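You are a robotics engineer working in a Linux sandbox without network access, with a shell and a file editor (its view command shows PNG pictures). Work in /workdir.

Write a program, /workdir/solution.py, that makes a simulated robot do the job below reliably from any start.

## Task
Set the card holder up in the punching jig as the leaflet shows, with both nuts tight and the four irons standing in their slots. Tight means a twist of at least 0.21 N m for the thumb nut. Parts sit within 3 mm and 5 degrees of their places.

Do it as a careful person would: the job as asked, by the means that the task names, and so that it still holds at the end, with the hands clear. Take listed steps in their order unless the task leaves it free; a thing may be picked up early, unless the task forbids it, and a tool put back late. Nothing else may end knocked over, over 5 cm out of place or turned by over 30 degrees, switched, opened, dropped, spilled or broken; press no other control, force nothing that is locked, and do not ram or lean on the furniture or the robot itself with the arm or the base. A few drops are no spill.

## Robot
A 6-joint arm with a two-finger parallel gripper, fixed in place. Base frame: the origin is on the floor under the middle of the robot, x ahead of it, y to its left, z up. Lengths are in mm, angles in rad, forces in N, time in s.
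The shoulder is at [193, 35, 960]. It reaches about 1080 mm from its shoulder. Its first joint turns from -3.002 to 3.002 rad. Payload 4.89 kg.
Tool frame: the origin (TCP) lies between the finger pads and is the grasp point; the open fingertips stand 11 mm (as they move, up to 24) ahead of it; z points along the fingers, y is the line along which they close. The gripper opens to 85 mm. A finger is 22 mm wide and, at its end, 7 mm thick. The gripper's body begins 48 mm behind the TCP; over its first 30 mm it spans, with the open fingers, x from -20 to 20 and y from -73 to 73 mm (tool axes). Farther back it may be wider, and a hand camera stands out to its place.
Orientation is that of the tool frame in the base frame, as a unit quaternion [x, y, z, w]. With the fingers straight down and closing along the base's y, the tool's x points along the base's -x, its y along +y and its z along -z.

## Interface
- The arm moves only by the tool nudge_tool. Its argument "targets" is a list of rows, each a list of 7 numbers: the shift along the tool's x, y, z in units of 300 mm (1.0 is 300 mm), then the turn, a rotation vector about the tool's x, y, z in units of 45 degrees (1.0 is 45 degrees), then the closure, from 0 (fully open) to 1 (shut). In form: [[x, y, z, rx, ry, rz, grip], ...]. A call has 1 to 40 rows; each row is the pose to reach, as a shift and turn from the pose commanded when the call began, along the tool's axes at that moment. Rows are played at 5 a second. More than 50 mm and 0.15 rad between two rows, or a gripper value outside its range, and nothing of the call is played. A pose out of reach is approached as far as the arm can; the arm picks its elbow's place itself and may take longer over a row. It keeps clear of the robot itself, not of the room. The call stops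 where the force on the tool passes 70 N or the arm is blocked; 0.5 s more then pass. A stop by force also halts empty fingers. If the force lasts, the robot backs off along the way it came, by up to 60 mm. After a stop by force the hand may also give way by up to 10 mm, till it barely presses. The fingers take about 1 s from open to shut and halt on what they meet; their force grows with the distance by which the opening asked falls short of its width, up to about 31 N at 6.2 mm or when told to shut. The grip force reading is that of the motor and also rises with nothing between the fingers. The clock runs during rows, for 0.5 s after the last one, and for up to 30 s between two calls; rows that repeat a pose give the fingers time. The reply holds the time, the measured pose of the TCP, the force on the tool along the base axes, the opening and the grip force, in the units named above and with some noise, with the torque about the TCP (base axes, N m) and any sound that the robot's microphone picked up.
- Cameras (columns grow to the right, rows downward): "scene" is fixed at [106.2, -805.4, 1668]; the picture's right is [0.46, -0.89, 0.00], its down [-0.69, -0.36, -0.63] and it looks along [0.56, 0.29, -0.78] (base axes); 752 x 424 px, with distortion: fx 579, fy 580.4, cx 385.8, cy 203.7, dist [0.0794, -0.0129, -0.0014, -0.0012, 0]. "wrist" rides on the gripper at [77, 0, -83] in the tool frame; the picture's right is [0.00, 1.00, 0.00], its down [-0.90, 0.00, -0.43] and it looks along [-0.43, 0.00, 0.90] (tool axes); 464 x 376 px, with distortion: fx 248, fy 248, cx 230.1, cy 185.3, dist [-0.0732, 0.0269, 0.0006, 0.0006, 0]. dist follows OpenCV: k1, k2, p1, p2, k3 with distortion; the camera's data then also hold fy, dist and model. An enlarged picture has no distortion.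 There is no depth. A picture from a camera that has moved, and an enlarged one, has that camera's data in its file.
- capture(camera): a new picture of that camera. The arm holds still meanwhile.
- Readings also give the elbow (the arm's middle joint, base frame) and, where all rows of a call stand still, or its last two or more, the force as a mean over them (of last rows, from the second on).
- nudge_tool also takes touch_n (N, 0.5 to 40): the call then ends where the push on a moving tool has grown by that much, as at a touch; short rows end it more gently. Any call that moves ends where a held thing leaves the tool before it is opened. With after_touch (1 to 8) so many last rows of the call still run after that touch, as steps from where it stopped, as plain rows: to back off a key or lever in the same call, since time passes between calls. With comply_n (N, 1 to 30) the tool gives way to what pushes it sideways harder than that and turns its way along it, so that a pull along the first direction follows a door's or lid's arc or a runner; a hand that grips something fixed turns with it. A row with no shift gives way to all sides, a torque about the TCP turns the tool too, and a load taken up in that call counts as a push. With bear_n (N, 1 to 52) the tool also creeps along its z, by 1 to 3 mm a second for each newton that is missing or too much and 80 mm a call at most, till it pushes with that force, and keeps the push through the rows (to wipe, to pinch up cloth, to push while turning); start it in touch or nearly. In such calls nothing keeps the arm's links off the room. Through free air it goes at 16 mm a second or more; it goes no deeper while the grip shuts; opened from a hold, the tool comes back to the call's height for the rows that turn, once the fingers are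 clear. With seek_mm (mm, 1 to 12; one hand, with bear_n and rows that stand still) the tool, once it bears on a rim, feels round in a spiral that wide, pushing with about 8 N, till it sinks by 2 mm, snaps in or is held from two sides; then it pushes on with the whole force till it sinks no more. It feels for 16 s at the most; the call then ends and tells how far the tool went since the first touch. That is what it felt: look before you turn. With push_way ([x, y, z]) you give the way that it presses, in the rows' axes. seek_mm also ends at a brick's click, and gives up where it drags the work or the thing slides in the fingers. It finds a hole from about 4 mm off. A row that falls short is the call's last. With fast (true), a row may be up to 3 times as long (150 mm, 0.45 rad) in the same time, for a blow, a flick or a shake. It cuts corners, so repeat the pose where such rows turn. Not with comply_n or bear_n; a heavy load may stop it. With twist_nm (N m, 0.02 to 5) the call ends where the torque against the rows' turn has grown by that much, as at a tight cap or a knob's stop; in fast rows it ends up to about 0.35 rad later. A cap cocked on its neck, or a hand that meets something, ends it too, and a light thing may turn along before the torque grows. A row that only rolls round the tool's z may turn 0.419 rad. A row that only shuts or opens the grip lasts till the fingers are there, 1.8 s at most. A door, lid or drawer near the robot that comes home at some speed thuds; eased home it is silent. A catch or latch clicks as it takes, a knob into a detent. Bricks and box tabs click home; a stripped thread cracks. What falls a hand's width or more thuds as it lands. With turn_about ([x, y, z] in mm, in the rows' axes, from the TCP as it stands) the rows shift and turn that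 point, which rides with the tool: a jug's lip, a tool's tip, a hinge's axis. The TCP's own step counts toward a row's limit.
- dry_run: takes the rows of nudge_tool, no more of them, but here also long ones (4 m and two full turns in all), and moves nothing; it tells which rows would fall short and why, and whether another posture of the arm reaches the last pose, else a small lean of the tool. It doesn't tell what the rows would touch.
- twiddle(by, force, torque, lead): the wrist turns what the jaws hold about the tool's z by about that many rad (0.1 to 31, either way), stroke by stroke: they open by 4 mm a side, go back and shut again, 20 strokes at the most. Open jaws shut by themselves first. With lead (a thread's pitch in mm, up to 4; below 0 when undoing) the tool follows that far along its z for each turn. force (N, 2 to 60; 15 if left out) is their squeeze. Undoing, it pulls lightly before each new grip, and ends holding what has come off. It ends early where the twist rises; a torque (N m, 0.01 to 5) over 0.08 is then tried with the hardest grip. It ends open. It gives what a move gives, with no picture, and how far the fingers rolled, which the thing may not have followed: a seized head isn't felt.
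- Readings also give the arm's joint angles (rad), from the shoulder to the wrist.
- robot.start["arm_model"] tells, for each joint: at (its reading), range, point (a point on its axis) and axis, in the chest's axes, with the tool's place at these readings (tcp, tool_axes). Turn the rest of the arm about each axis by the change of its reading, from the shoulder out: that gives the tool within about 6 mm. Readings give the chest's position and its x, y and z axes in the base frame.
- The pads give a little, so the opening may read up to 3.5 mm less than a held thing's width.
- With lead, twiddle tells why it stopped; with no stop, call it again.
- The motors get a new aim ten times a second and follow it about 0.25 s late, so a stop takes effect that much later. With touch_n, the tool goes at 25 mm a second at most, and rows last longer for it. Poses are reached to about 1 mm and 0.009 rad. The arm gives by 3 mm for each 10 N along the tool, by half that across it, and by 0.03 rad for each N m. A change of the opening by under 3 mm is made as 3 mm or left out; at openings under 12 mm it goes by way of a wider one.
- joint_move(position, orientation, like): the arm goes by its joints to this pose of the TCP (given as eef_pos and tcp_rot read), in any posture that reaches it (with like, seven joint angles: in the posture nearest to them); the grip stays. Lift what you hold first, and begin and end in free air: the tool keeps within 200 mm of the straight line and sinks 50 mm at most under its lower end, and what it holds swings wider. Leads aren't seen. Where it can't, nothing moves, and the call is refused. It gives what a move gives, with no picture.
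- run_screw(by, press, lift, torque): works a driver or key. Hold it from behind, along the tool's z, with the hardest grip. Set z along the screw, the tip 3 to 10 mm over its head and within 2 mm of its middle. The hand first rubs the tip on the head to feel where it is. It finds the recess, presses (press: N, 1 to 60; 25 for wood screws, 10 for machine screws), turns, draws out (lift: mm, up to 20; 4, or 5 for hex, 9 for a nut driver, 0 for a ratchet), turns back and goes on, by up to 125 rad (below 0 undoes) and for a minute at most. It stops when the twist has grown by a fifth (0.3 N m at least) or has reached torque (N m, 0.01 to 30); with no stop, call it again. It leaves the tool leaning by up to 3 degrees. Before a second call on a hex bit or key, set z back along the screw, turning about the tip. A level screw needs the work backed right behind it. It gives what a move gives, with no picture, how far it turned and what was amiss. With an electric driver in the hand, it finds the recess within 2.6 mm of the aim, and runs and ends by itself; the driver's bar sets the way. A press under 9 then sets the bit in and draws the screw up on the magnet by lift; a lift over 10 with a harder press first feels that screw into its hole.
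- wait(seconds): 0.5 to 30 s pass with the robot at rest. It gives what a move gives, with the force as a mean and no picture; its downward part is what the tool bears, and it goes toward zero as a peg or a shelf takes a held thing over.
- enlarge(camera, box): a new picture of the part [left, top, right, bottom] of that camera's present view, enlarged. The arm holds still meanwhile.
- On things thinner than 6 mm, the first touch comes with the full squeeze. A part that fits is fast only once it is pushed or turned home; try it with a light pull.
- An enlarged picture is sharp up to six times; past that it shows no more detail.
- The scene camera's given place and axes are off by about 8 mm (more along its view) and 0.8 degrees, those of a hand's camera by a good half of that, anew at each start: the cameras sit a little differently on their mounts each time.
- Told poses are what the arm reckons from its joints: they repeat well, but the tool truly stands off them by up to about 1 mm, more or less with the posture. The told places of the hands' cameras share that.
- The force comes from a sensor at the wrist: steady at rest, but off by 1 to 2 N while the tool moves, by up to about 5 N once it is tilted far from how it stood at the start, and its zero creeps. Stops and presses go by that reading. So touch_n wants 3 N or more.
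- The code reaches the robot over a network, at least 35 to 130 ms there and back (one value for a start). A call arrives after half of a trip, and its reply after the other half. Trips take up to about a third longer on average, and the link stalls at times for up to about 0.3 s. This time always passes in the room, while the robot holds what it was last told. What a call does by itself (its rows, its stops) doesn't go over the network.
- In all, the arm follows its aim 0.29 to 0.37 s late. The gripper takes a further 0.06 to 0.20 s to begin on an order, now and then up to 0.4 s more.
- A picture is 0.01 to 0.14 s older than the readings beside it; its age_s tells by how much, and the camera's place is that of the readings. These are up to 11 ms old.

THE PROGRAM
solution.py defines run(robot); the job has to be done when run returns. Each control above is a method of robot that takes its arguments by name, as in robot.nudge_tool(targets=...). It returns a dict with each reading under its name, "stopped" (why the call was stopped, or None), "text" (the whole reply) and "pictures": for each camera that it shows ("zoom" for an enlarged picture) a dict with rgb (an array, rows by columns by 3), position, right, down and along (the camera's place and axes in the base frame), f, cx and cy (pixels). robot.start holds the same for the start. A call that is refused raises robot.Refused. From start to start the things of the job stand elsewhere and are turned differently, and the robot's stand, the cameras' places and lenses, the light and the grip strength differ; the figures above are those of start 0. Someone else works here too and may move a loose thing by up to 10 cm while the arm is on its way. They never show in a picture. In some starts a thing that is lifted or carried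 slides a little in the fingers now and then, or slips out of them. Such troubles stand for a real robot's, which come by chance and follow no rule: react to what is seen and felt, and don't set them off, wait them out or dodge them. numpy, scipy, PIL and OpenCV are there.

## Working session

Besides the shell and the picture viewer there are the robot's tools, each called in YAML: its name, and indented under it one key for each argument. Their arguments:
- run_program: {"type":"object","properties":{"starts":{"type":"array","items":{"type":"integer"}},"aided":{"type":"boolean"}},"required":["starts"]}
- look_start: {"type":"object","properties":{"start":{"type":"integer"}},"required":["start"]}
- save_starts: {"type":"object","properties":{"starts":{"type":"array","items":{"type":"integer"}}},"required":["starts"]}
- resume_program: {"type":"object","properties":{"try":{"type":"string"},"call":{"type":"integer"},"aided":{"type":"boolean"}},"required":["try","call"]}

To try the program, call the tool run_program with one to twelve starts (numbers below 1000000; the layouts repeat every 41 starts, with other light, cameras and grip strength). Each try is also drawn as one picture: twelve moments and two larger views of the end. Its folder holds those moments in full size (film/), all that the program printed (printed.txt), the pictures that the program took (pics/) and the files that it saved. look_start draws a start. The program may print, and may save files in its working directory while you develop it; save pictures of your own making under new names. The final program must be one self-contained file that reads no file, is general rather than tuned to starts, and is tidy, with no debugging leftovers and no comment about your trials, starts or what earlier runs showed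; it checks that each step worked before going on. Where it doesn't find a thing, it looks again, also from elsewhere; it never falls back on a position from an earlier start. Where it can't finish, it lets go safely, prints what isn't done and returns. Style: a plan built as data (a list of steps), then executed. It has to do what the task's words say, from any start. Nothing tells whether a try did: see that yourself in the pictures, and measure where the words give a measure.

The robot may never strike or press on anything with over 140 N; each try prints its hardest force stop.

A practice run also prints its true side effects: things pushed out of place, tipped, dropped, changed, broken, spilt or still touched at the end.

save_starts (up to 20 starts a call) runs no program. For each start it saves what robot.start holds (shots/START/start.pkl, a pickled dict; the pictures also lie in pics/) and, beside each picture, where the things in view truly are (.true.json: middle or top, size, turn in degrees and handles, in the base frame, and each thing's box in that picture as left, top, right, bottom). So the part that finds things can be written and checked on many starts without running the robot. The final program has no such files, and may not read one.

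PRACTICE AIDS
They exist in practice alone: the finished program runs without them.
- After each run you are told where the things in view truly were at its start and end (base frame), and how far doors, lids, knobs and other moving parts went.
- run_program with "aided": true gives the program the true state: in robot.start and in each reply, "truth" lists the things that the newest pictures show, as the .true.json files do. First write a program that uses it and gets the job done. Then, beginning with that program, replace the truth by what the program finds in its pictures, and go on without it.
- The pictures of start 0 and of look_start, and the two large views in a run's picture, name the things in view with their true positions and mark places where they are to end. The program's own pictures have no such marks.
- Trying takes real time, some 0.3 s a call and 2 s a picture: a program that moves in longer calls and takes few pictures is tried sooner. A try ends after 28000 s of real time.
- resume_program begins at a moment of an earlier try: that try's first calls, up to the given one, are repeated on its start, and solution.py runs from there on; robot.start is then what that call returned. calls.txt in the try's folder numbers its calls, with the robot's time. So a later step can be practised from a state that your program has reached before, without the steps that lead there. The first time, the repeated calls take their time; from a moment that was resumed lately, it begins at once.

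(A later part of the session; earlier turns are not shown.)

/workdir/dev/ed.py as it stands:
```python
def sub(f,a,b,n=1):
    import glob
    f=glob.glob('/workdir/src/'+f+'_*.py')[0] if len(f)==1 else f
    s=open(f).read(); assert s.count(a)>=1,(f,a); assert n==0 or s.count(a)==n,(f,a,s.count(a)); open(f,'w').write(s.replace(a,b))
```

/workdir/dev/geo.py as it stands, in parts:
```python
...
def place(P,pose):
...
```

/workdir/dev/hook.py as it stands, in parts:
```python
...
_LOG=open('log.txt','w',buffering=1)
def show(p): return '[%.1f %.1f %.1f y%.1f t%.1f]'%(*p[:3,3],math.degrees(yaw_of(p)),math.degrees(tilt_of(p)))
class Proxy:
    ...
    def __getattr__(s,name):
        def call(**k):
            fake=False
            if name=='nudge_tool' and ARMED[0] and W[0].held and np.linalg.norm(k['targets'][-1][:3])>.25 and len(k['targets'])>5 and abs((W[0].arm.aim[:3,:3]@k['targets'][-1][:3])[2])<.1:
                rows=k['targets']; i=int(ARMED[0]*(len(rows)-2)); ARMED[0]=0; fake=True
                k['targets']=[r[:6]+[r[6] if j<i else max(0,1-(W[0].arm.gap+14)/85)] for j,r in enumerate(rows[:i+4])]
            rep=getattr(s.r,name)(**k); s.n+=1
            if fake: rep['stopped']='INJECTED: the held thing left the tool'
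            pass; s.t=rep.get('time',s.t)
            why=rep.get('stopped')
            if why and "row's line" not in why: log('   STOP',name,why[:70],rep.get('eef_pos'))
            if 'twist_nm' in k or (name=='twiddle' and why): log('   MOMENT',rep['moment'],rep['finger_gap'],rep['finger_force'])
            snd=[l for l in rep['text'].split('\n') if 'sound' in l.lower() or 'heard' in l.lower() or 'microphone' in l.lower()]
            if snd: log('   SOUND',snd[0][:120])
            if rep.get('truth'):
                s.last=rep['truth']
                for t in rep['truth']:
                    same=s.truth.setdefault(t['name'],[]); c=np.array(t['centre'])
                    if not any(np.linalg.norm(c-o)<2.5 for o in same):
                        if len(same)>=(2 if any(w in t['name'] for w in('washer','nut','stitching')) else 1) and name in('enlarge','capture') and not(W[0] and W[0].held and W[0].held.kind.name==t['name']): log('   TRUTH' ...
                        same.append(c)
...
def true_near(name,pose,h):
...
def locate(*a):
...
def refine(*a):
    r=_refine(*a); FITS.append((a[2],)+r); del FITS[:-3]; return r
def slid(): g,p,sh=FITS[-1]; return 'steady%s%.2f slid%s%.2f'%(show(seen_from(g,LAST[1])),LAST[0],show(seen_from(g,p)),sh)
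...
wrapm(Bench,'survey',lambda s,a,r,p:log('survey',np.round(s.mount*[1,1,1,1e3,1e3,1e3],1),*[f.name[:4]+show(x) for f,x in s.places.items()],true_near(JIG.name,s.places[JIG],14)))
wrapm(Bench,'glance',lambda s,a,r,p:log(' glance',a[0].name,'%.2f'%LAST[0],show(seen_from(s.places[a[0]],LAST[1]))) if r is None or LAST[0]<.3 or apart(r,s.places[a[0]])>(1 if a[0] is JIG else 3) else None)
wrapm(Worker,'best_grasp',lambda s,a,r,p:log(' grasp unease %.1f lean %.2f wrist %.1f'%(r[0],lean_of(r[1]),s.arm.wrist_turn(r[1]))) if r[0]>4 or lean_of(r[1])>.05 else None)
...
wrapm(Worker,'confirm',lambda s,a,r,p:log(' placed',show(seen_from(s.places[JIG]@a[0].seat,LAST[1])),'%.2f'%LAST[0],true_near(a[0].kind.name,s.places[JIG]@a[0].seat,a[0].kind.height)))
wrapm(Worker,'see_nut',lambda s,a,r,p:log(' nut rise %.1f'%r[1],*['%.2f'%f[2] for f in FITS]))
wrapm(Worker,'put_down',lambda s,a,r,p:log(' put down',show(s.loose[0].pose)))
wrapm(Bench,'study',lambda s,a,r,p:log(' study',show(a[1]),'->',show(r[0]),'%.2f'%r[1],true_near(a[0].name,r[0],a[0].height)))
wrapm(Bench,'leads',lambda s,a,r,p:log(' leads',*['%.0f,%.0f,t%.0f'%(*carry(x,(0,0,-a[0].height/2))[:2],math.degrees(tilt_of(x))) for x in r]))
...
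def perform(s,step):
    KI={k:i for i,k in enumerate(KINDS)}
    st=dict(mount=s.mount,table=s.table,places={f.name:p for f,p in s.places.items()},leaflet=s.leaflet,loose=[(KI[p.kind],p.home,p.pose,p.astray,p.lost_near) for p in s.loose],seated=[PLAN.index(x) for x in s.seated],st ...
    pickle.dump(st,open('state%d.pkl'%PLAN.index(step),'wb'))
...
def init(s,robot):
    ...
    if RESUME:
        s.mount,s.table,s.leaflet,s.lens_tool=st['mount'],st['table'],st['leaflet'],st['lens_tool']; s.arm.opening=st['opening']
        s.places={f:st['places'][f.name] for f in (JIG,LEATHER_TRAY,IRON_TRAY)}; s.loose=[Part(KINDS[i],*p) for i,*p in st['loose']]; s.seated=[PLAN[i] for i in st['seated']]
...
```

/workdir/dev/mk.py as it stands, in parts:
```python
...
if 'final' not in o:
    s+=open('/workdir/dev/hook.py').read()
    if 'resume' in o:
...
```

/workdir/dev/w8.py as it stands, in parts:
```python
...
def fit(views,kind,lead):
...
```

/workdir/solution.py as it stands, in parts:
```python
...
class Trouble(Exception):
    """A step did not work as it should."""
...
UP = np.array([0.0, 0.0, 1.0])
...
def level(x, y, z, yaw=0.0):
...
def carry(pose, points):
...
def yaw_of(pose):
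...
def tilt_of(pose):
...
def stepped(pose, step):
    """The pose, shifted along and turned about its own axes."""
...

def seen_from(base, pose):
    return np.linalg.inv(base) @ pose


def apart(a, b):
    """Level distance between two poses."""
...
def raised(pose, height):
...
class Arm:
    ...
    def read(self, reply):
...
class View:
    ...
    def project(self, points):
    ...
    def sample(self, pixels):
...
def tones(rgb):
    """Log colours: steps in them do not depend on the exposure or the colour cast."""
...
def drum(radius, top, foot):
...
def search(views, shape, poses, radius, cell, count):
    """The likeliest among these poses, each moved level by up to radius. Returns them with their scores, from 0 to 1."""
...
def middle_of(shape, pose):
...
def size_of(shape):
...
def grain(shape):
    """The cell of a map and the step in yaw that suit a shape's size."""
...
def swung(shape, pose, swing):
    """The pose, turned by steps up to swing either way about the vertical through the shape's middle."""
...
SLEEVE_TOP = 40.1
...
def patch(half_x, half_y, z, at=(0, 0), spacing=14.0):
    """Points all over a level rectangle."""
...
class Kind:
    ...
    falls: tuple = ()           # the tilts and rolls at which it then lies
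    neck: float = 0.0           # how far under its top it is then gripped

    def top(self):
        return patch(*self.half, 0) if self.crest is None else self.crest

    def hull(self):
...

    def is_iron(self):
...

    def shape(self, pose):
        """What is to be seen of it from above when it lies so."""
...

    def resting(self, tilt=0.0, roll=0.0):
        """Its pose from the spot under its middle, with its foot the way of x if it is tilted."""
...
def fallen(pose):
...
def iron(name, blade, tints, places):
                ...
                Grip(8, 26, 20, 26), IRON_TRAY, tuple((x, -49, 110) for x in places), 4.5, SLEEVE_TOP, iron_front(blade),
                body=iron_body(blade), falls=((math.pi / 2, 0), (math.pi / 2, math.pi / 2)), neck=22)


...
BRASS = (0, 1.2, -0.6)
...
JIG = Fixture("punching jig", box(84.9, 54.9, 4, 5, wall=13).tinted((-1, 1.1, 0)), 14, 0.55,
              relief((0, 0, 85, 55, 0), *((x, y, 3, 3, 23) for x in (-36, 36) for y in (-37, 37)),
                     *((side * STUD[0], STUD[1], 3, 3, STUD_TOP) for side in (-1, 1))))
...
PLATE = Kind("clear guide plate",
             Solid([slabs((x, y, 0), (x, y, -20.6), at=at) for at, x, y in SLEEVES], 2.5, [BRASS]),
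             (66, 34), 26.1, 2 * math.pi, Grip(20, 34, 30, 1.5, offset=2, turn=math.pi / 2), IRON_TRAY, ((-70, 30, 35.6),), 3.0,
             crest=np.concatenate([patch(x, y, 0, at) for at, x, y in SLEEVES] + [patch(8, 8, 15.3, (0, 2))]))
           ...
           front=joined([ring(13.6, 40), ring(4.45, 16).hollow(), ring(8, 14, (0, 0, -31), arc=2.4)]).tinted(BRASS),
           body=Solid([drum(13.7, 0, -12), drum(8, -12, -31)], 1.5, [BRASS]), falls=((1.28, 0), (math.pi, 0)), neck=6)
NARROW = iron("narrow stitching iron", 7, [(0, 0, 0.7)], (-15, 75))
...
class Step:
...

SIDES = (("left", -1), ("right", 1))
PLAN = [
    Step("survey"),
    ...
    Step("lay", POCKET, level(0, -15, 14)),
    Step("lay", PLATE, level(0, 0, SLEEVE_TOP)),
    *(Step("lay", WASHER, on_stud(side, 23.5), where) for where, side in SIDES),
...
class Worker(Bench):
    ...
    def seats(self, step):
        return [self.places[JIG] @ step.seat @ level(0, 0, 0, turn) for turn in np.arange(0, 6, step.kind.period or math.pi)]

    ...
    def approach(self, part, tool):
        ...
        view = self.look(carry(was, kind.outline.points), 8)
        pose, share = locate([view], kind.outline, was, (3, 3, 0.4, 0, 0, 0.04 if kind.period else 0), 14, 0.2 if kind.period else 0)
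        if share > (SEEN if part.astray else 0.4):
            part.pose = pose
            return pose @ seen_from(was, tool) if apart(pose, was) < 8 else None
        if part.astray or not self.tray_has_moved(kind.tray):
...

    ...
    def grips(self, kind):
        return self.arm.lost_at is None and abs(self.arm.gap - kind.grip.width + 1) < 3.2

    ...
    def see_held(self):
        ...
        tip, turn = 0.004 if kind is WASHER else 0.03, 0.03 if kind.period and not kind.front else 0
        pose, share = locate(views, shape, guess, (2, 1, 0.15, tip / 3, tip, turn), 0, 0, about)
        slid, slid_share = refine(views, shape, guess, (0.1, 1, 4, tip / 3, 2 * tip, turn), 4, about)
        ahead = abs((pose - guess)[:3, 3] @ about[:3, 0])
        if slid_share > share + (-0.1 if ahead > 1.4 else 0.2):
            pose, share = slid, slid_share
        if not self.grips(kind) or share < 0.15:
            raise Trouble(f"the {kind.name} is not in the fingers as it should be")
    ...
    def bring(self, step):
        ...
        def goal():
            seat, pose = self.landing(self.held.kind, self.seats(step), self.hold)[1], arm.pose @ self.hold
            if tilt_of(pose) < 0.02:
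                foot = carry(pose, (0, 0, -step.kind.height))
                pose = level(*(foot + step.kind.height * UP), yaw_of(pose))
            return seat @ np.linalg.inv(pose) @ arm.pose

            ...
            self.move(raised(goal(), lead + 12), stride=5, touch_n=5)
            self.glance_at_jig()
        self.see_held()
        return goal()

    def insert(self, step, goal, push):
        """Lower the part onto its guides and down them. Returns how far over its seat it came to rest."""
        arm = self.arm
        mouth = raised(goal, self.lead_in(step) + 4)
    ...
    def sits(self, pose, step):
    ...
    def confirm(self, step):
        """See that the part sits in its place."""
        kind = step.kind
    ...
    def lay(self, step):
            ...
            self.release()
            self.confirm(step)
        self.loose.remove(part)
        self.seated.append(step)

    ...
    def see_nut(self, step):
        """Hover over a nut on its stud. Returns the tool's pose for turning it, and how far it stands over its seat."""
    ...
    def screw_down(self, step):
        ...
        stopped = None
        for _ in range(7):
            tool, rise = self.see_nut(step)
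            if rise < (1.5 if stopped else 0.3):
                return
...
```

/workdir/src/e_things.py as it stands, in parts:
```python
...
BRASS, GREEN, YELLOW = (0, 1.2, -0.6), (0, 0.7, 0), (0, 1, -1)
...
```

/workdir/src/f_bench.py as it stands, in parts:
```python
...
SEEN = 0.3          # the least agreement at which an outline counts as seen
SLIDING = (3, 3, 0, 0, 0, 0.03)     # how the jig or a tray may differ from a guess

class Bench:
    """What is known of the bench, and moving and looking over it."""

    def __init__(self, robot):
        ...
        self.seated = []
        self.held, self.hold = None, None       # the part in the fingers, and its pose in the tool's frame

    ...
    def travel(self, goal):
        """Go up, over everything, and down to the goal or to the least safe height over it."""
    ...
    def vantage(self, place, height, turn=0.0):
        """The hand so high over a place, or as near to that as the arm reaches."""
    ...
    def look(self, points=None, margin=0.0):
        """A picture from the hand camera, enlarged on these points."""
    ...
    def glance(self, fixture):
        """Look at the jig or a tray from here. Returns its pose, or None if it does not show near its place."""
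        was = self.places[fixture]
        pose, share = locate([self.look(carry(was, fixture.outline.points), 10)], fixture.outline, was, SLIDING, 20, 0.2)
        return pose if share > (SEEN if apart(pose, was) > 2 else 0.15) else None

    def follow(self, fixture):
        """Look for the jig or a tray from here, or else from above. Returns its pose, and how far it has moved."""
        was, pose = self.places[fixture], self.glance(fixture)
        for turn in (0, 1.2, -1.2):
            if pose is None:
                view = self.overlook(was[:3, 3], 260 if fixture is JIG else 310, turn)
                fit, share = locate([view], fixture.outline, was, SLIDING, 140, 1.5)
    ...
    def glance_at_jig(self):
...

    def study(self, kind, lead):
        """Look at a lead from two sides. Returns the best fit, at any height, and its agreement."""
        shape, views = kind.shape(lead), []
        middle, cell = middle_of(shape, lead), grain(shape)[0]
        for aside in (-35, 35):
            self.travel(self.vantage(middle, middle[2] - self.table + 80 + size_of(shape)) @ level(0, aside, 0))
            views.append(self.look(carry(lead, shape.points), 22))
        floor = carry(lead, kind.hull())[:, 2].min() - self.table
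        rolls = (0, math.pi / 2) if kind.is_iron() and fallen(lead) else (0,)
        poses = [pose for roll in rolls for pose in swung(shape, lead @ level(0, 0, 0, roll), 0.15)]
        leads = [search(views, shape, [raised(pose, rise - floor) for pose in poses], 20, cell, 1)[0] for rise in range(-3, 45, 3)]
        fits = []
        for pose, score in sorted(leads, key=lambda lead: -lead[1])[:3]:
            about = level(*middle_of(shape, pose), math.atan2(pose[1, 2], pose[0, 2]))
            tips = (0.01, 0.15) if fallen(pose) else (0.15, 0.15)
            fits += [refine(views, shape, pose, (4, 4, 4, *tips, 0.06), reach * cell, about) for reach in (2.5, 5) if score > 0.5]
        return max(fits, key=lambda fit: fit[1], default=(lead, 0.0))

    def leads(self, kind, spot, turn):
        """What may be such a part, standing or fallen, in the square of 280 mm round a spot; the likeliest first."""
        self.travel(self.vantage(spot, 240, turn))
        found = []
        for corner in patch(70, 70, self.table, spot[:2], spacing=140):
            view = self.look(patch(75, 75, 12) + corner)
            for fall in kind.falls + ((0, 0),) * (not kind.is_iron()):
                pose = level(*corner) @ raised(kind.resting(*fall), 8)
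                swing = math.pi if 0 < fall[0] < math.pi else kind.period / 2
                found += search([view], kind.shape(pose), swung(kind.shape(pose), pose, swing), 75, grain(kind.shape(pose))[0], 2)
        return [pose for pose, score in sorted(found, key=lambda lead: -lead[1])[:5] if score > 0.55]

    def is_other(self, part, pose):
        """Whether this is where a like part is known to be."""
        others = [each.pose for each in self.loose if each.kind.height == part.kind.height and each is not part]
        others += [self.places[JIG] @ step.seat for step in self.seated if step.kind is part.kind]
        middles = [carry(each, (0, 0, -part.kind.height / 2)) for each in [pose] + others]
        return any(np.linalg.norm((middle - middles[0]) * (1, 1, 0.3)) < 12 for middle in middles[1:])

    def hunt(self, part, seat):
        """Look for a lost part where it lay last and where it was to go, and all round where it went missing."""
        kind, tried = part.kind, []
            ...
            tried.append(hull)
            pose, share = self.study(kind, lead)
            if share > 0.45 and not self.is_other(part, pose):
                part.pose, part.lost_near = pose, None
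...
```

View /workdir/tmp/m.png

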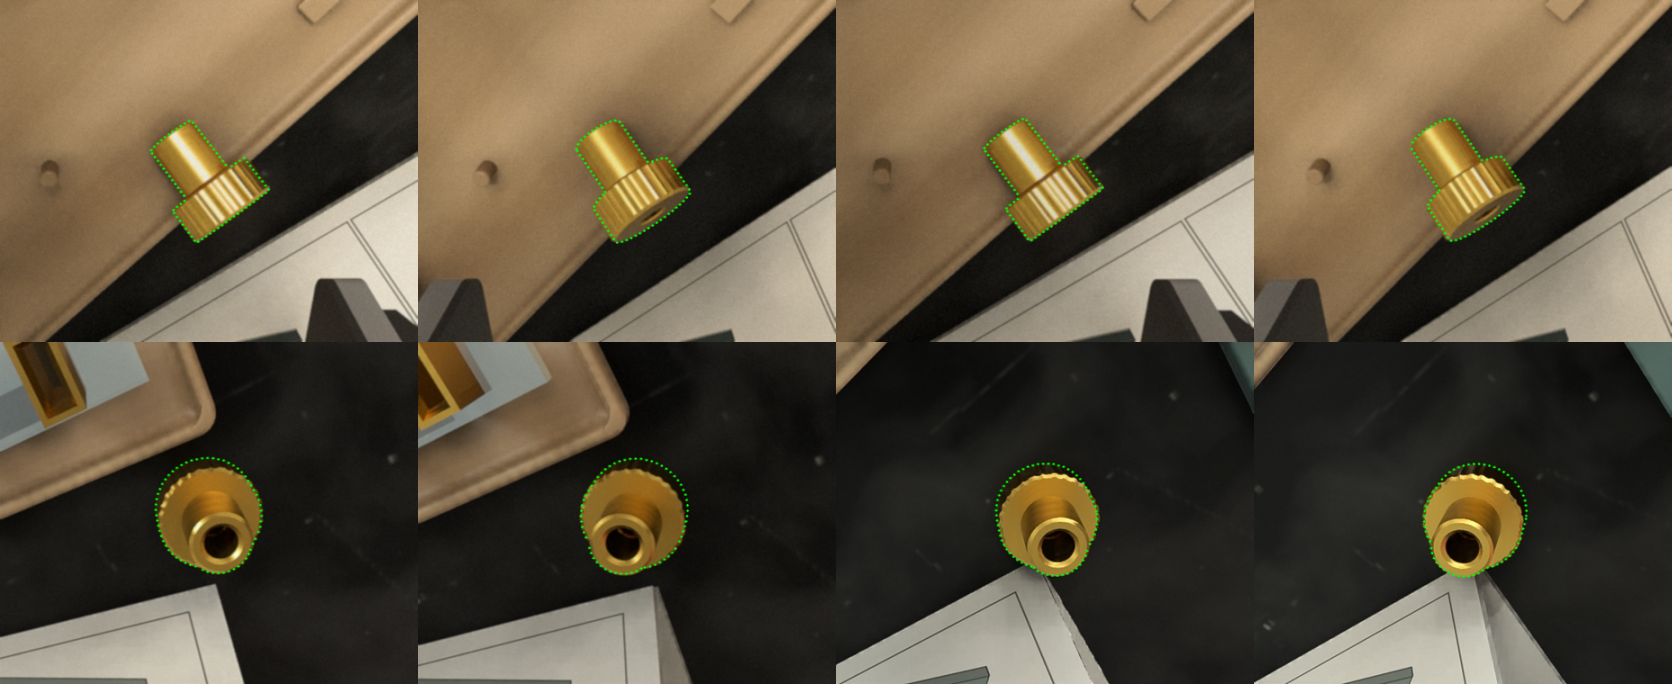

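```bash
cd /workdir && python3 - <<'E'
exec(open('dev/ed.py').read())
# geometry helper
sub('a','''def seen_from(base, pose):''','''def upright(pose, depth):
    """The pose, set upright about the point so far down its axis."""
    return level(*(carry(pose, (0, 0, -depth)) + depth * UP), yaw_of(pose))


def seen_from(base, pose):''')
# kinds
sub('e','''    neck: float = 0.0           # how far under its top it is then gripped
''','''    neck: float = 0.0           # how far under its top it is then gripped
    sway: float = 0.0           # how far it may lean where it stands
    sure: float = 0.4           # the least agreement at which it counts as seen
''')
sub('e','''    def shape(self, pose):''','''    def slop(self):
        """How it may differ from a guess where it stands."""
        return 3, 3, 0.4, self.sway, self.sway, 0.04 if self.period else 0

    def shape(self, pose):''')
sub('e','neck=22)','neck=22, sway=0.04, sure=0.58)')
sub('e','drum(8, -12, -31)], 1.5, [BRASS])','drum(8, -12, -31)], 1.5, [YELLOW])')
sub('e','''SIDES = (("left", -1), ("right", 1))''','''SIDES = (("left", -1), ("right", 1))
PLATE_SEAT = level(0, 0, SLEEVE_TOP)''')
sub('e','Step("lay", PLATE, level(0, 0, SLEEVE_TOP))','Step("lay", PLATE, PLATE_SEAT)')
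# bench
sub('f','''        self.held, self.hold = None, None ''','''        self.plate_shift = None                 # from its seat, once it lies there
        self.held, self.hold = None, None ''')
sub('f','''        """Look at the jig or a tray from here. Returns its pose, or None if it does not show near its place."""
        was = self.places[fixture]
        pose, share = locate([self.look(carry(was, fixture.outline.points), 10)], fixture.outline, was, SLIDING, 20, 0.2)
        return pose if share > (SEEN if apart(pose, was) > 2 else 0.15) else None
''','''        """Look at the jig or a tray from here. Returns its pose, or None if it does not show near its place.
        Once the plate hides the jig's edges, the plate's sleeves tell where the jig is."""
        was, outline, offset = self.places[fixture], fixture.outline, np.eye(4)
        if fixture is JIG and self.plate_shift is not None:
            outline, offset = PLATE.outline, self.plate_shift @ PLATE_SEAT
        pose, share = locate([self.look(carry(was @ offset, outline.points), 10)], outline, was @ offset, SLIDING, 20, 0.2)
        pose = pose @ np.linalg.inv(offset)
        if apart(pose, was) > 2:
            return pose if share > 0.45 else None
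        return pose if share > SEEN else was if share > 0.15 else None
''')
s=open('src/f_bench.py').read()
a=s.index('    def study(self'); b=s.index('    def is_other(')
s=s[:a]+'''    def study(self, kind, lead):
        """Look at a lead from two sides. Returns the best fit, at any height, or None if it is no such part."""
        shape, views = kind.shape(lead), []
        middle, cell = middle_of(shape, lead), grain(shape)[0]
        for aside in (-35, 35):
            self.travel(self.vantage(middle, middle[2] - self.table + 80 + size_of(shape)) @ level(0, aside, 0))
            views.append(self.look(carry(lead, shape.points), 22))

        def hinge(pose):
            return level(*middle_of(shape, pose), math.atan2(pose[1, 2], pose[0, 2]))

        floor = carry(lead, kind.hull())[:, 2].min() - self.table
        rolls = (0, math.pi / 2) if kind.is_iron() and fallen(lead) else (0,)
        tips = np.array([-5, 0, 5] if fallen(lead) else [0]) / size_of(shape)
        poses = [pose for roll, tip in product(rolls, tips) for pose in
                 swung(shape, stepped(hinge(lead), (0, 0, 0, 0, tip, 0)) @ seen_from(hinge(lead), lead) @ level(0, 0, 0, roll), 0.15)]
        leads = [search(views, shape, [raised(pose, rise - floor) for pose in poses], 20, cell, 1)[0] for rise in range(-3, 45, 3)]
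        sigmas = (4, 4, 4, 0.01 if fallen(lead) else 0.15, 0.15, 0.06)
        fits = [refine(views, shape, pose, sigmas, reach * cell, hinge(pose))
                for pose, _ in sorted(leads, key=lambda lead: -lead[1])[:3] for reach in (2.5, 5)]
        pose, share = max(fits, key=lambda fit: fit[1])
        if kind.is_iron() and fallen(pose):
            return pose if share > 0.35 and search(views, shape, [pose], 1, cell, 1)[0][1] - tinge(views[0], kind, pose) > 0.8 else None
        return pose if share > kind.sure + 0.05 else None

    def leads(self, kind, spot, turn):
        """What may be such a part, standing or fallen, in the square of 280 mm round a spot; the likeliest first."""
        self.travel(self.vantage(spot, 240, turn))
        found = []
        for corner in patch(70, 70, self.table, spot[:2], spacing=140):
            view = self.look(patch(75, 75, 12) + corner)
            for fall in kind.falls + ((0, 0),) * (not kind.is_iron()):
                pose = level(*corner) @ raised(kind.resting(*fall), 8)
                shape, swing = kind.shape(pose), math.pi if 0 < fall[0] < math.pi else kind.period / 2
                found += [(each, score - tinge(view, kind, each))
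                          for each, score in search([view], shape, swung(shape, pose, swing), 75, grain(shape)[0], 3)]
        return [pose for pose, score in sorted(found, key=lambda lead: -lead[1])[:6] if score > (0.78 if kind.is_iron() else 0.55)]

'''+s[b:]
open('src/f_bench.py','w').write(s)
sub('f','''            pose, share = self.study(kind, lead)
            if share > 0.45 and not self.is_other(part, pose):''','''            pose = self.study(kind, lead)
            if pose is not None and not self.is_other(part, pose):''')
sub('f','''

class Bench:''','''

def tinge(view, kind, pose):
    """Irons are grey, and the wooden ridges that look like them are not: what the colour takes from a sighting's score."""
    if not kind.is_iron():
        return 0.0
    red, _, blue = np.median(tones(view.sample(view.project(carry(pose, [[(0, 0, -z) for z in range(4, 92, 4)]])))[0]), axis=0)
    return 0.5 * max(0.0, red - blue - 0.15)


class Bench:''')
# work
sub('g','''        return [self.places[JIG] @ step.seat @ level(0, 0, 0, turn) for''','''        seat = self.places[JIG] @ (self.plate_shift if step.kind.is_iron() else np.eye(4)) @ step.seat
        return [seat @ level(0, 0, 0, turn) for''')
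sub('g','''(3, 3, 0.4, 0, 0, 0.04 if kind.period else 0), 14, 0.2 if kind.period else 0)
        if share > (SEEN if part.astray else 0.4):
            part.pose = pose
            return pose @ seen_from(was, tool) if apart(pose, was) < 8 else None''','''kind.slop(), 14, 0.2 if kind.period else 0)
        if share > kind.sure - 0.1 * part.astray:
            part.pose = upright(pose, kind.neck) if kind.sway else pose
            return part.pose @ seen_from(was, tool) if apart(pose, was) < 8 else None''')
sub('g','''        return self.arm.lost_at is None and abs(self.arm.gap - kind.grip.width + 1) < 3.2''','''        width = kind.grip.width
        return self.arm.lost_at is None and max(width - 4.2, 0.85 * width) < self.arm.gap < width + 2.2''')
sub('g','(2, 1, 0.15, tip / 3, tip, turn), 0, 0, about)','(2, 1, 0.15, tip / 3, tip, turn), 10, 0, about)')
sub('g','''        if slid_share > share + (-0.1 if ahead > 1.4 else 0.2):''','''        if slid[2, 3] < guess[2, 3] and slid_share > share + (-0.1 if ahead > 1.4 else 0.2):''')
sub('g','if not self.grips(kind) or share < 0.15:','if not self.grips(kind) or share < kind.sure - 0.15:')
sub('g','''            if tilt_of(pose) < 0.02:
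                foot = carry(pose, (0, 0, -step.kind.height))
                pose = level(*(foot + step.kind.height * UP), yaw_of(pose))
            return seat @ np.linalg.inv(pose) @ arm.pose''','''            return seat @ seen_from(upright(pose, step.kind.height) if tilt_of(pose) < 0.02 else pose, arm.pose)''')
sub('g','''        self.glance_at_jig()
        seat = self.places[JIG] @ step.seat
        view = self.look(carry(seat, kind.outline.points), 8)
        pose, share = locate([view], kind.outline, seat, (3, 3, 0.6, 0, 0, 0.03 if kind.period else 0), 10, 0)
        if share < SEEN or not self.sits(pose, step):
            raise Trouble(f"the {kind.name} does not sit in its place")
''','''        for _ in range(2):
            seat = self.places[JIG] @ step.seat
            pose, share = locate([self.look(carry(seat, kind.outline.points), 8)], kind.outline, seat, kind.slop(), 10, 0)
            if share > kind.sure - 0.1 and self.sits(pose, step):
                return pose
            self.glance_at_jig()
        raise Trouble(f"the {kind.name} does not sit in its place")
''')
sub('g','''        """See that the part sits in its place."""''','''        """See that the part sits in its place. Returns its pose."""''')
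sub('g','''            self.confirm(step)
        self.loose.remove(part)
''','''            part.pose = self.confirm(step)
        if step.kind is PLATE:
            off = seen_from(self.places[JIG] @ step.seat, part.pose)
            self.plate_shift = level(*off[:2, 3], 0, yaw_of(off))
        self.loose.remove(part)
''')
sub('g','''        for _ in range(7):
            tool, rise = self.see_nut(step)
            if rise < (1.5 if stopped else 0.3):''','''        for count in range(8):
            tool, rise = self.see_nut(step)
            if rise < 1.5 and (stopped or count > 4):''')
# hook
h='dev/hook.py'
sub(h,'''                s.last=rep['truth']
''','''                s.last=rep['truth']
                if name=='enlarge': pickle.dump((s.n,rep['truth']),_TR); _TR.flush()
''')
sub(h,"def show(p)","_TR=open('truth.pkl','wb')\ndef show(p)")
sub(h,"""show(r[0]),'%.2f'%r[1],true_near(a[0].name,r[0],a[0].height)))""","""'OK' if r is not None else 'no',show(BEST()[1]),'%.2f'%BEST()[2],true_near(a[0].name,BEST()[1],a[0].height)))""")
sub(h,"del FITS[:-3]; return r","del FITS[:-6]; return r\ndef BEST(): return max(FITS,key=lambda f:f[2])")
sub(h,"for f in FITS]))","for f in FITS[-3:]]))")
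sub(h,"opening=s.arm.opening)","opening=s.arm.opening,shift=s.plate_shift)")
sub(h,"s.arm.opening=st['opening']","s.arm.opening=st['opening']; s.plate_shift=st.get('shift',np.eye(4) if st['step']>4 else None)")
sub(h,"if r is None or LAST[0]<.3 or apart(r,s.places[a[0]])>(1 if a[0] is JIG else 3)","if r is None or LAST[0]<.35 or apart(r,s.places[a[0]])>(.9 if a[0] is JIG else 3)")
E
python3 dev/mk.py && python3 -m pyflakes solution.py 2>/dev/null | head
```

```text
(no output)
```

run_program:
  starts: [1,4,5,14,18,11,12,13]
  aided: true

```text
start 1: the program ran to its end; ended at 975 s after 452 calls; force stops 0; side effects: none; picture: runs/028_start1/film.png
truly, at the start (base frame, mm): punching jig middle [670.0, -310.0, 775.0], turned -90.0 degrees; punching pad middle [638.0, 118.0, 760.0], turned -88.0 degrees; tan back panel middle [637.0, -7.0, 764.0], turned -92.0 degrees; brown pocket panel middle [637.0, -132.0, 764.0], turned -87.0 degrees; clear guide plate middle [611.0, -510.0, 779.0], turned -89.0 degrees; fibre washer middle [536.0, -466.0, 765.0], turned -89.0 degrees; fibre washer middle [536.0, -516.0, 765.0], turned -89.0 degrees; narrow stitching iron middle [534.0, -656.0, 807.0], turned -89.0 degrees; narrow stitching iron middle [533.0, -566.0, 807.0], turned -89.0 degrees; wide stitching iron middle [534.0, -701.0, 807.0], turned -89.0 degrees; wide stitching iron middle [533.0, -611.0, 807.0], turned -89.0 degrees; thumb nut middle [617.0, -630.0, 770.0], turned -89.0 degrees; thumb nut middle [618.0, -690.0, 770.0], turned -89.0 degrees; leather tray middle [637.0, -7.0, 756.0], turned -90.0 degrees
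truly, at the end (base frame, mm): punching jig middle [670.0, -310.0, 775.0], turned -90.0 degrees; punching pad middle [670.0, -310.0, 769.0], turned -90.0 degrees; tan back panel middle [671.0, -310.0, 775.0], turned -90.0 degrees; brown pocket panel middle [656.0, -310.0, 777.0], turned -90.0 degrees; clear guide plate middle [670.0, -311.0, 798.0], turned -90.0 degrees; fibre washer middle [656.0, -365.0, 785.0], turned -30.0 degrees; narrow stitching iron middle [689.0, -355.0, 828.0], turned 0.0 degrees; narrow stitching iron middle [690.0, -267.0, 828.0], turned 0.0 degrees; wide stitching iron middle [643.0, -327.0, 830.0], turned -90.0 degrees; wide stitching iron middle [642.0, -295.0, 830.0], turned -90.0 degrees; thumb nut middle [656.0, -256.0, 803.0], turned -40.0 degrees; thumb nut middle [656.0, -365.0, 803.0], turned 5.0 degrees; iron tray middle [580.0, -580.0, 765.0], turned -90.0 degrees; tape backing scrap middle [938.0, -401.0, 750.0], its own corners [[922.0, -399.0, 750.0], [923.0, -408.0, 750.0], [952.0, -403.0, 750.0], [950.0, -396.0, 750.0]], 100% lying open; leather tray middle [637.0, -7.0, 756.0], turned -90.0 degrees; pencil middle [974.0, -388.0, 754.0], turned -176.0 degrees

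start 4: the program ran to its end; ended at 964 s after 420 calls; force stops 0; side effects: none; picture: runs/028_start4/film.png
truly, at the start (base frame, mm): punching jig middle [640.0, -359.0, 775.0], turned -8.0 degrees; punching pad middle [629.0, 50.0, 760.0], turned -85.0 degrees; tan back panel middle [635.0, -75.0, 764.0], turned -89.0 degrees; brown pocket panel middle [642.0, -200.0, 764.0], turned -84.0 degrees; clear guide plate middle [614.0, -593.0, 779.0], turned -91.0 degrees; fibre washer middle [540.0, -546.0, 765.0], turned -91.0 degrees; fibre washer middle [539.0, -596.0, 765.0], turned -91.0 degrees; narrow stitching iron middle [532.0, -736.0, 807.0], turned -91.0 degrees; narrow stitching iron middle [534.0, -646.0, 807.0], turned -91.0 degrees; wide stitching iron middle [531.0, -781.0, 807.0], turned -91.0 degrees; wide stitching iron middle [533.0, -691.0, 807.0], turned -91.0 degrees; thumb nut middle [616.0, -713.0, 770.0], turned -91.0 degrees; thumb nut middle [615.0, -773.0, 770.0], turned -91.0 degrees; leather tray middle [635.0, -75.0, 756.0], turned -87.0 degrees
truly, at the end (base frame, mm): punching jig middle [640.0, -359.0, 775.0], turned -8.0 degrees; punching pad middle [640.0, -359.0, 769.0], turned -8.0 degrees; tan back panel middle [640.0, -358.0, 775.0], turned -8.0 degrees; brown pocket panel middle [638.0, -373.0, 777.0], turned -8.0 degrees; clear guide plate middle [641.0, -359.0, 798.0], turned -8.0 degrees; fibre washer middle [693.0, -380.0, 785.0], turned -97.0 degrees; narrow stitching iron middle [690.0, -348.0, 828.0], turned -98.0 degrees; narrow stitching iron middle [599.0, -334.0, 828.0], turned -98.0 degrees; wide stitching iron middle [653.0, -391.0, 830.0], turned -8.0 degrees; wide stitching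 iron middle [621.0, -386.0, 830.0], turned -8.0 degrees; thumb nut middle [584.0, -365.0, 803.0], turned -141.0 degrees; thumb nut middle [692.0, -381.0, 803.0], turned -112.0 degrees; iron tray middle [580.0, -662.0, 765.0], turned -92.0 degrees; tape backing scrap middle [938.0, -451.0, 750.0], its own corners [[922.0, -449.0, 750.0], [923.0, -458.0, 750.0], [952.0, -453.0, 750.0], [950.0, -446.0, 750.0]], 100% lying open; leather tray middle [635.0, -75.0, 756.0], turned -87.0 degrees; pencil middle [974.0, -438.0, 754.0], turned -176.0 degrees

start 5: the program ran to its end; ended at 1010 s after 450 calls; force stops 0; side effects: none; picture: runs/028_start5/film.png
truly, at the start (base frame, mm): punching jig middle [655.0, -210.0, 775.0], turned -8.0 degrees; punching pad middle [555.0, 226.0, 760.0], turned -93.0 degrees; tan back panel middle [544.0, 101.0, 764.0], turned -97.0 degrees; brown pocket panel middle [533.0, -23.0, 764.0], turned -92.0 degrees; clear guide plate middle [556.0, -400.0, 779.0], turned -86.0 degrees; fibre washer middle [478.0, -359.0, 765.0], turned -86.0 degrees; fibre washer middle [481.0, -409.0, 765.0], turned -86.0 degrees; narrow stitching iron middle [486.0, -549.0, 807.0], turned -86.0 degrees; narrow stitching iron middle [480.0, -459.0, 807.0], turned -86.0 degrees; wide stitching iron middle [488.0, -594.0, 807.0], turned -86.0 degrees; wide stitching iron middle [483.0, -504.0, 807.0], turned -86.0 degrees; thumb nut middle [568.0, -519.0, 770.0], turned -86.0 degrees; thumb nut middle [572.0, -579.0, 770.0], turned -86.0 degrees; iron tray middle [530.0, -471.0, 765.0], turned -86.0 degrees
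truly, at the end (base frame, mm): punching jig middle [655.0, -210.0, 775.0], turned -8.0 degrees; punching pad middle [654.0, -211.0, 769.0], turned 172.0 degrees; tan back panel middle [655.0, -210.0, 775.0], turned 172.0 degrees; brown pocket panel middle [652.0, -225.0, 777.0], turned -8.0 degrees; clear guide plate middle [655.0, -211.0, 798.0], turned -8.0 degrees; fibre washer middle [707.0, -233.0, 785.0], turned -93.0 degrees; narrow stitching iron middle [702.0, -198.0, 828.0], turned -98.0 degrees; narrow stitching iron middle [614.0, -186.0, 828.0], turned -98.0 degrees; wide stitching iron middle [667.0, -242.0, 830.0], turned -8.0 degrees; wide stitching iron middle [635.0, -237.0, 830.0], turned -8.0 degrees; thumb nut middle [599.0, -216.0, 803.0], turned -137.0 degrees; thumb nut middle [707.0, -232.0, 803.0], turned -126.0 degrees; pencil middle [924.0, -288.0, 754.0], turned -176.0 degrees; iron tray middle [528.0, -472.0, 765.0], turned -87.0 degrees; mallet middle [881.0, -396.0, 757.0], turned -177.0 degrees; leather card holder middle [906.0, -83.0, 751.0], turned -69.0 degrees

start 14: the program ran to its end; ended at 1056 s after 464 calls; force stops 0; side effects: none; picture: runs/028_start14/film.png
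truly, at the start (base frame, mm): punching jig middle [746.0, -311.0, 775.0], turned 160.0 degrees; punching pad middle [694.0, 154.0, 760.0], turned -81.0 degrees; tan back panel middle [709.0, 30.0, 764.0], turned -85.0 degrees; brown pocket panel middle [723.0, -94.0, 764.0], turned -80.0 degrees; clear guide plate middle [717.0, -520.0, 779.0], turned -92.0 degrees; fibre washer middle [644.0, -473.0, 765.0], turned -92.0 degrees; fibre washer middle [642.0, -523.0, 765.0], turned -92.0 degrees; narrow stitching iron middle [633.0, -663.0, 807.0], turned -92.0 degrees; narrow stitching iron middle [636.0, -573.0, 807.0], turned -92.0 degrees; wide stitching iron middle [632.0, -708.0, 807.0], turned -92.0 degrees; wide stitching iron middle [635.0, -618.0, 807.0], turned -92.0 degrees; thumb nut middle [718.0, -641.0, 770.0], turned -92.0 degrees; thumb nut middle [716.0, -701.0, 770.0], turned -92.0 degrees
truly, at the end (base frame, mm): punching jig middle [746.0, -311.0, 775.0], turned 160.0 degrees; punching pad middle [746.0, -311.0, 769.0], turned -21.0 degrees; tan back panel middle [747.0, -311.0, 775.0], turned -20.0 degrees; brown pocket panel middle [751.0, -298.0, 777.0], turned 160.0 degrees; clear guide plate middle [747.0, -311.0, 798.0], turned 160.0 degrees; fibre washer middle [802.0, -316.0, 785.0], turned -141.0 degrees; narrow stitching iron middle [698.0, -314.0, 828.0], turned -110.0 degrees; narrow stitching iron middle [783.0, -345.0, 828.0], turned -110.0 degrees; wide stitching iron middle [741.0, -278.0, 830.0], turned -20.0 degrees; wide stitching iron middle [771.0, -291.0, 830.0], turned -20.0 degrees; thumb nut middle [802.0, -317.0, 803.0], turned -120.0 degrees; thumb nut middle [700.0, -279.0, 803.0], turned -122.0 degrees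; leather tray middle [709.0, 30.0, 756.0], turned -83.0 degrees; tape backing scrap middle [1038.0, -401.0, 750.0], its own corners [[1022.0, -399.0, 750.0], [1023.0, -408.0, 750.0], [1052.0, -403.0, 750.0], [1050.0, -396.0, 750.0]], 100% lying open; iron tray middle [680.0, -589.0, 765.0], turned -93.0 degrees; leather card holder middle [1056.0, -182.0, 751.0], turned -69.0 degrees
lay the punching pad: the punching pad has left the fingers
start the right thumb nut: the thumb nut does not sit in its place
stand the left wide stitching iron: the arm stopped: stopped in row 5: the held thing left the tool; the commanded pose is now the measured one

start 18: the program ran to its end; ended at 966 s after 432 calls; force stops 0; side effects: none; picture: runs/028_start18/film.png
truly, at the start (base frame, mm): punching jig middle [720.0, -260.0, 775.0], turned -90.0 degrees; punching pad middle [611.0, 197.0, 760.0], turned -82.0 degrees; tan back panel middle [625.0, 72.0, 764.0], turned -86.0 degrees; brown pocket panel middle [639.0, -52.0, 764.0], turned -81.0 degrees; clear guide plate middle [647.0, -461.0, 779.0], turned -90.0 degrees; fibre washer middle [572.0, -416.0, 765.0], turned -90.0 degrees; fibre washer middle [572.0, -466.0, 765.0], turned -90.0 degrees; narrow stitching iron middle [568.0, -606.0, 807.0], turned -90.0 degrees; narrow stitching iron middle [568.0, -516.0, 807.0], turned -90.0 degrees; wide stitching iron middle [568.0, -651.0, 807.0], turned -90.0 degrees; wide stitching iron middle [568.0, -561.0, 807.0], turned -90.0 degrees; thumb nut middle [652.0, -581.0, 770.0], turned -90.0 degrees; thumb nut middle [653.0, -641.0, 770.0], turned -90.0 degrees; iron tray middle [617.0, -531.0, 765.0], turned -90.0 degrees; punching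 leaflet middle [825.0, -657.0, 883.0], turned -102.0 degrees
truly, at the end (base frame, mm): punching jig middle [720.0, -260.0, 775.0], turned -90.0 degrees; punching pad middle [720.0, -260.0, 769.0], turned -90.0 degrees; tan back panel middle [721.0, -260.0, 775.0], turned -90.0 degrees; brown pocket panel middle [706.0, -260.0, 777.0], turned -90.0 degrees; clear guide plate middle [720.0, -261.0, 798.0], turned -90.0 degrees; fibre washer middle [706.0, -315.0, 785.0], turned -29.0 degrees; narrow stitching iron middle [739.0, -305.0, 828.0], turned 0.0 degrees; narrow stitching iron middle [739.0, -213.0, 828.0], turned 0.0 degrees; wide stitching iron middle [691.0, -277.0, 830.0], turned -90.0 degrees; wide stitching iron middle [691.0, -244.0, 830.0], turned -90.0 degrees; thumb nut middle [706.0, -205.0, 803.0], turned -44.0 degrees; thumb nut middle [706.0, -315.0, 803.0], turned -27.0 degrees; iron tray middle [616.0, -531.0, 765.0], turned -90.0 degrees; tape backing scrap middle [988.0, -351.0, 750.0], its own corners [[972.0, -349.0, 750.0], [973.0, -358.0, 750.0], [1002.0, -353.0, 750.0], [1000.0, -346.0, 750.0]], 100% lying open; pencil middle [1024.0, -338.0, 754.0], turned -176.0 degrees; punching leaflet middle [825.0, -657.0, 883.0], turned -102.0 degrees

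start 11: the program ran to its end; ended at 984 s after 412 calls; force stops 0; side effects: none; picture: runs/028_start11/film.png
truly, at the start (base frame, mm): punching jig middle [705.0, -237.0, 775.0], turned 16.0 degrees; punching pad middle [598.0, 209.0, 760.0], turned -95.0 degrees; tan back panel middle [583.0, 85.0, 764.0], turned -99.0 degrees; brown pocket panel middle [567.0, -39.0, 764.0], turned -94.0 degrees; clear guide plate middle [620.0, -420.0, 779.0], turned -92.0 degrees; fibre washer middle [546.0, -373.0, 765.0], turned -92.0 degrees; fibre washer middle [545.0, -423.0, 765.0], turned -92.0 degrees; narrow stitching iron middle [537.0, -563.0, 807.0], turned -92.0 degrees; narrow stitching iron middle [539.0, -473.0, 807.0], turned -92.0 degrees; wide stitching iron middle [535.0, -608.0, 807.0], turned -92.0 degrees; wide stitching iron middle [538.0, -518.0, 807.0], turned -92.0 degrees; thumb nut middle [621.0, -540.0, 770.0], turned -92.0 degrees; thumb nut middle [620.0, -600.0, 770.0], turned -92.0 degrees
truly, at the end (base frame, mm): punching jig middle [705.0, -237.0, 775.0], turned 16.0 degrees; punching pad middle [705.0, -237.0, 769.0], turned -164.0 degrees; tan back panel middle [705.0, -237.0, 775.0], turned -164.0 degrees; brown pocket panel middle [708.0, -251.0, 777.0], turned 15.0 degrees; clear guide plate middle [705.0, -237.0, 798.0], turned 15.0 degrees; fibre washer middle [761.0, -235.0, 785.0], turned -104.0 degrees; narrow stitching iron middle [745.0, -207.0, 828.0], turned -75.0 degrees; narrow stitching iron middle [657.0, -231.0, 828.0], turned -75.0 degrees; wide stitching iron middle [729.0, -260.0, 830.0], turned 15.0 degrees; wide stitching iron middle [698.0, -270.0, 830.0], turned 15.0 degrees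; thumb nut middle [656.0, -265.0, 803.0], turned -117.0 degrees; thumb nut middle [761.0, -236.0, 803.0], turned -105.0 degrees; tape backing scrap middle [938.0, -301.0, 750.0], its own corners [[922.0, -299.0, 750.0], [923.0, -308.0, 750.0], [952.0, -303.0, 750.0], [950.0, -296.0, 750.0]], 100% lying open; pencil middle [974.0, -288.0, 754.0], turned -176.0 degrees; mallet middle [931.0, -396.0, 757.0], turned -177.0 degrees; iron tray middle [584.0, -489.0, 765.0], turned -92.0 degrees

start 12: the program ran to its end; ended at 1010 s after 440 calls; force stops 0; side effects: none; picture: runs/028_start12/film.png
truly, at the start (base frame, mm): punching jig middle [236.0, 622.0, 775.0], turned -81.0 degrees; punching pad middle [-223.0, 641.0, 760.0], turned 2.0 degrees; tan back panel middle [-98.0, 642.0, 764.0], turned -2.0 degrees; brown pocket panel middle [27.0, 643.0, 764.0], turned 3.0 degrees; clear guide plate middle [412.0, 625.0, 779.0], turned -4.0 degrees; fibre washer middle [361.0, 553.0, 765.0], turned -4.0 degrees; fibre washer middle [411.0, 550.0, 765.0], turned -4.0 degrees; narrow stitching iron middle [550.0, 535.0, 807.0], turned -4.0 degrees; narrow stitching iron middle [461.0, 542.0, 807.0], turned -4.0 degrees; wide stitching iron middle [595.0, 532.0, 807.0], turned -4.0 degrees; wide stitching iron middle [506.0, 539.0, 807.0], turned -4.0 degrees; thumb nut middle [532.0, 621.0, 770.0], turned -4.0 degrees; thumb nut middle [591.0, 617.0, 770.0], turned -4.0 degrees; iron tray middle [479.0, 590.0, 765.0], turned -4.0 degrees; leather tray middle [-98.0, 642.0, 756.0], turned 0.0 degrees
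truly, at the end (base frame, mm): punching jig middle [236.0, 622.0, 775.0], turned -81.0 degrees; punching pad middle [237.0, 622.0, 769.0], turned -81.0 degrees; tan back panel middle [236.0, 622.0, 775.0], turned -81.0 degrees; brown pocket panel middle [222.0, 619.0, 777.0], turned -82.0 degrees; clear guide plate middle [237.0, 622.0, 798.0], turned -81.0 degrees; fibre washer middle [215.0, 673.0, 785.0], turned -21.0 degrees; fibre washer middle [232.0, 566.0, 785.0], turned -20.0 degrees; narrow stitching iron middle [263.0, 578.0, 828.0], turned 9.0 degrees; narrow stitching iron middle [248.0, 671.0, 828.0], turned 9.0 degrees; wide stitching iron middle [211.0, 601.0, 830.0], turned 99.0 degrees; wide stitching iron middle [206.0, 633.0, 830.0], turned 99.0 degrees; thumb nut middle [214.0, 674.0, 803.0], turned -59.0 degrees; thumb nut middle [231.0, 566.0, 803.0], turned -22.0 degrees; iron tray middle [479.0, 587.0, 765.0], turned -4.0 degrees; leather tray middle [-98.0, 642.0, 756.0], turned 0.0 degrees; pencil middle [288.0, 974.0, 754.0], turned -86.0 degrees

start 13: the program ran to its end; ended at 881 s after 400 calls; force stops 0; side effects: none; picture: runs/028_start13/film.png
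truly, at the start (base frame, mm): punching jig middle [720.0, -260.0, 775.0], turned -90.0 degrees; punching pad middle [613.0, 175.0, 760.0], turned -79.0 degrees; tan back panel middle [634.0, 52.0, 764.0], turned -83.0 degrees; brown pocket panel middle [654.0, -72.0, 764.0], turned -78.0 degrees; clear guide plate middle [662.0, -451.0, 779.0], turned -93.0 degrees; fibre washer middle [590.0, -401.0, 765.0], turned -93.0 degrees; fibre washer middle [587.0, -451.0, 765.0], turned -93.0 degrees; narrow stitching iron middle [575.0, -591.0, 807.0], turned -93.0 degrees; narrow stitching iron middle [580.0, -501.0, 807.0], turned -93.0 degrees; wide stitching iron middle [572.0, -636.0, 807.0], turned -93.0 degrees; wide stitching iron middle [577.0, -546.0, 807.0], turned -93.0 degrees; thumb nut middle [660.0, -571.0, 770.0], turned -93.0 degrees; thumb nut middle [657.0, -631.0, 770.0], turned -93.0 degrees
truly, at the end (base frame, mm): punching jig middle [720.0, -260.0, 775.0], turned -90.0 degrees; punching pad middle [720.0, -260.0, 769.0], turned -90.0 degrees; tan back panel middle [721.0, -260.0, 775.0], turned -90.0 degrees; brown pocket panel middle [706.0, -260.0, 777.0], turned -90.0 degrees; clear guide plate middle [720.0, -261.0, 798.0], turned -90.0 degrees; fibre washer middle [706.0, -315.0, 785.0], turned -29.0 degrees; narrow stitching iron middle [739.0, -305.0, 828.0], turned 0.0 degrees; narrow stitching iron middle [739.0, -214.0, 828.0], turned 0.0 degrees; wide stitching iron middle [692.0, -276.0, 830.0], turned -90.0 degrees; wide stitching iron middle [691.0, -245.0, 830.0], turned -90.0 degrees; thumb nut middle [706.0, -206.0, 803.0], turned -42.0 degrees; thumb nut middle [706.0, -315.0, 803.0], turned -26.0 degrees; iron tray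 middle [628.0, -519.0, 765.0], turned -93.0 degrees; tape backing scrap middle [988.0, -351.0, 750.0], its own corners [[972.0, -349.0, 750.0], [973.0, -358.0, 750.0], [1002.0, -353.0, 750.0], [1000.0, -346.0, 750.0]], 100% lying open; pencil middle [1024.0, -338.0, 754.0], turned -176.0 degrees; leather tray middle [634.0, 52.0, 756.0], turned -81.0 degrees
```

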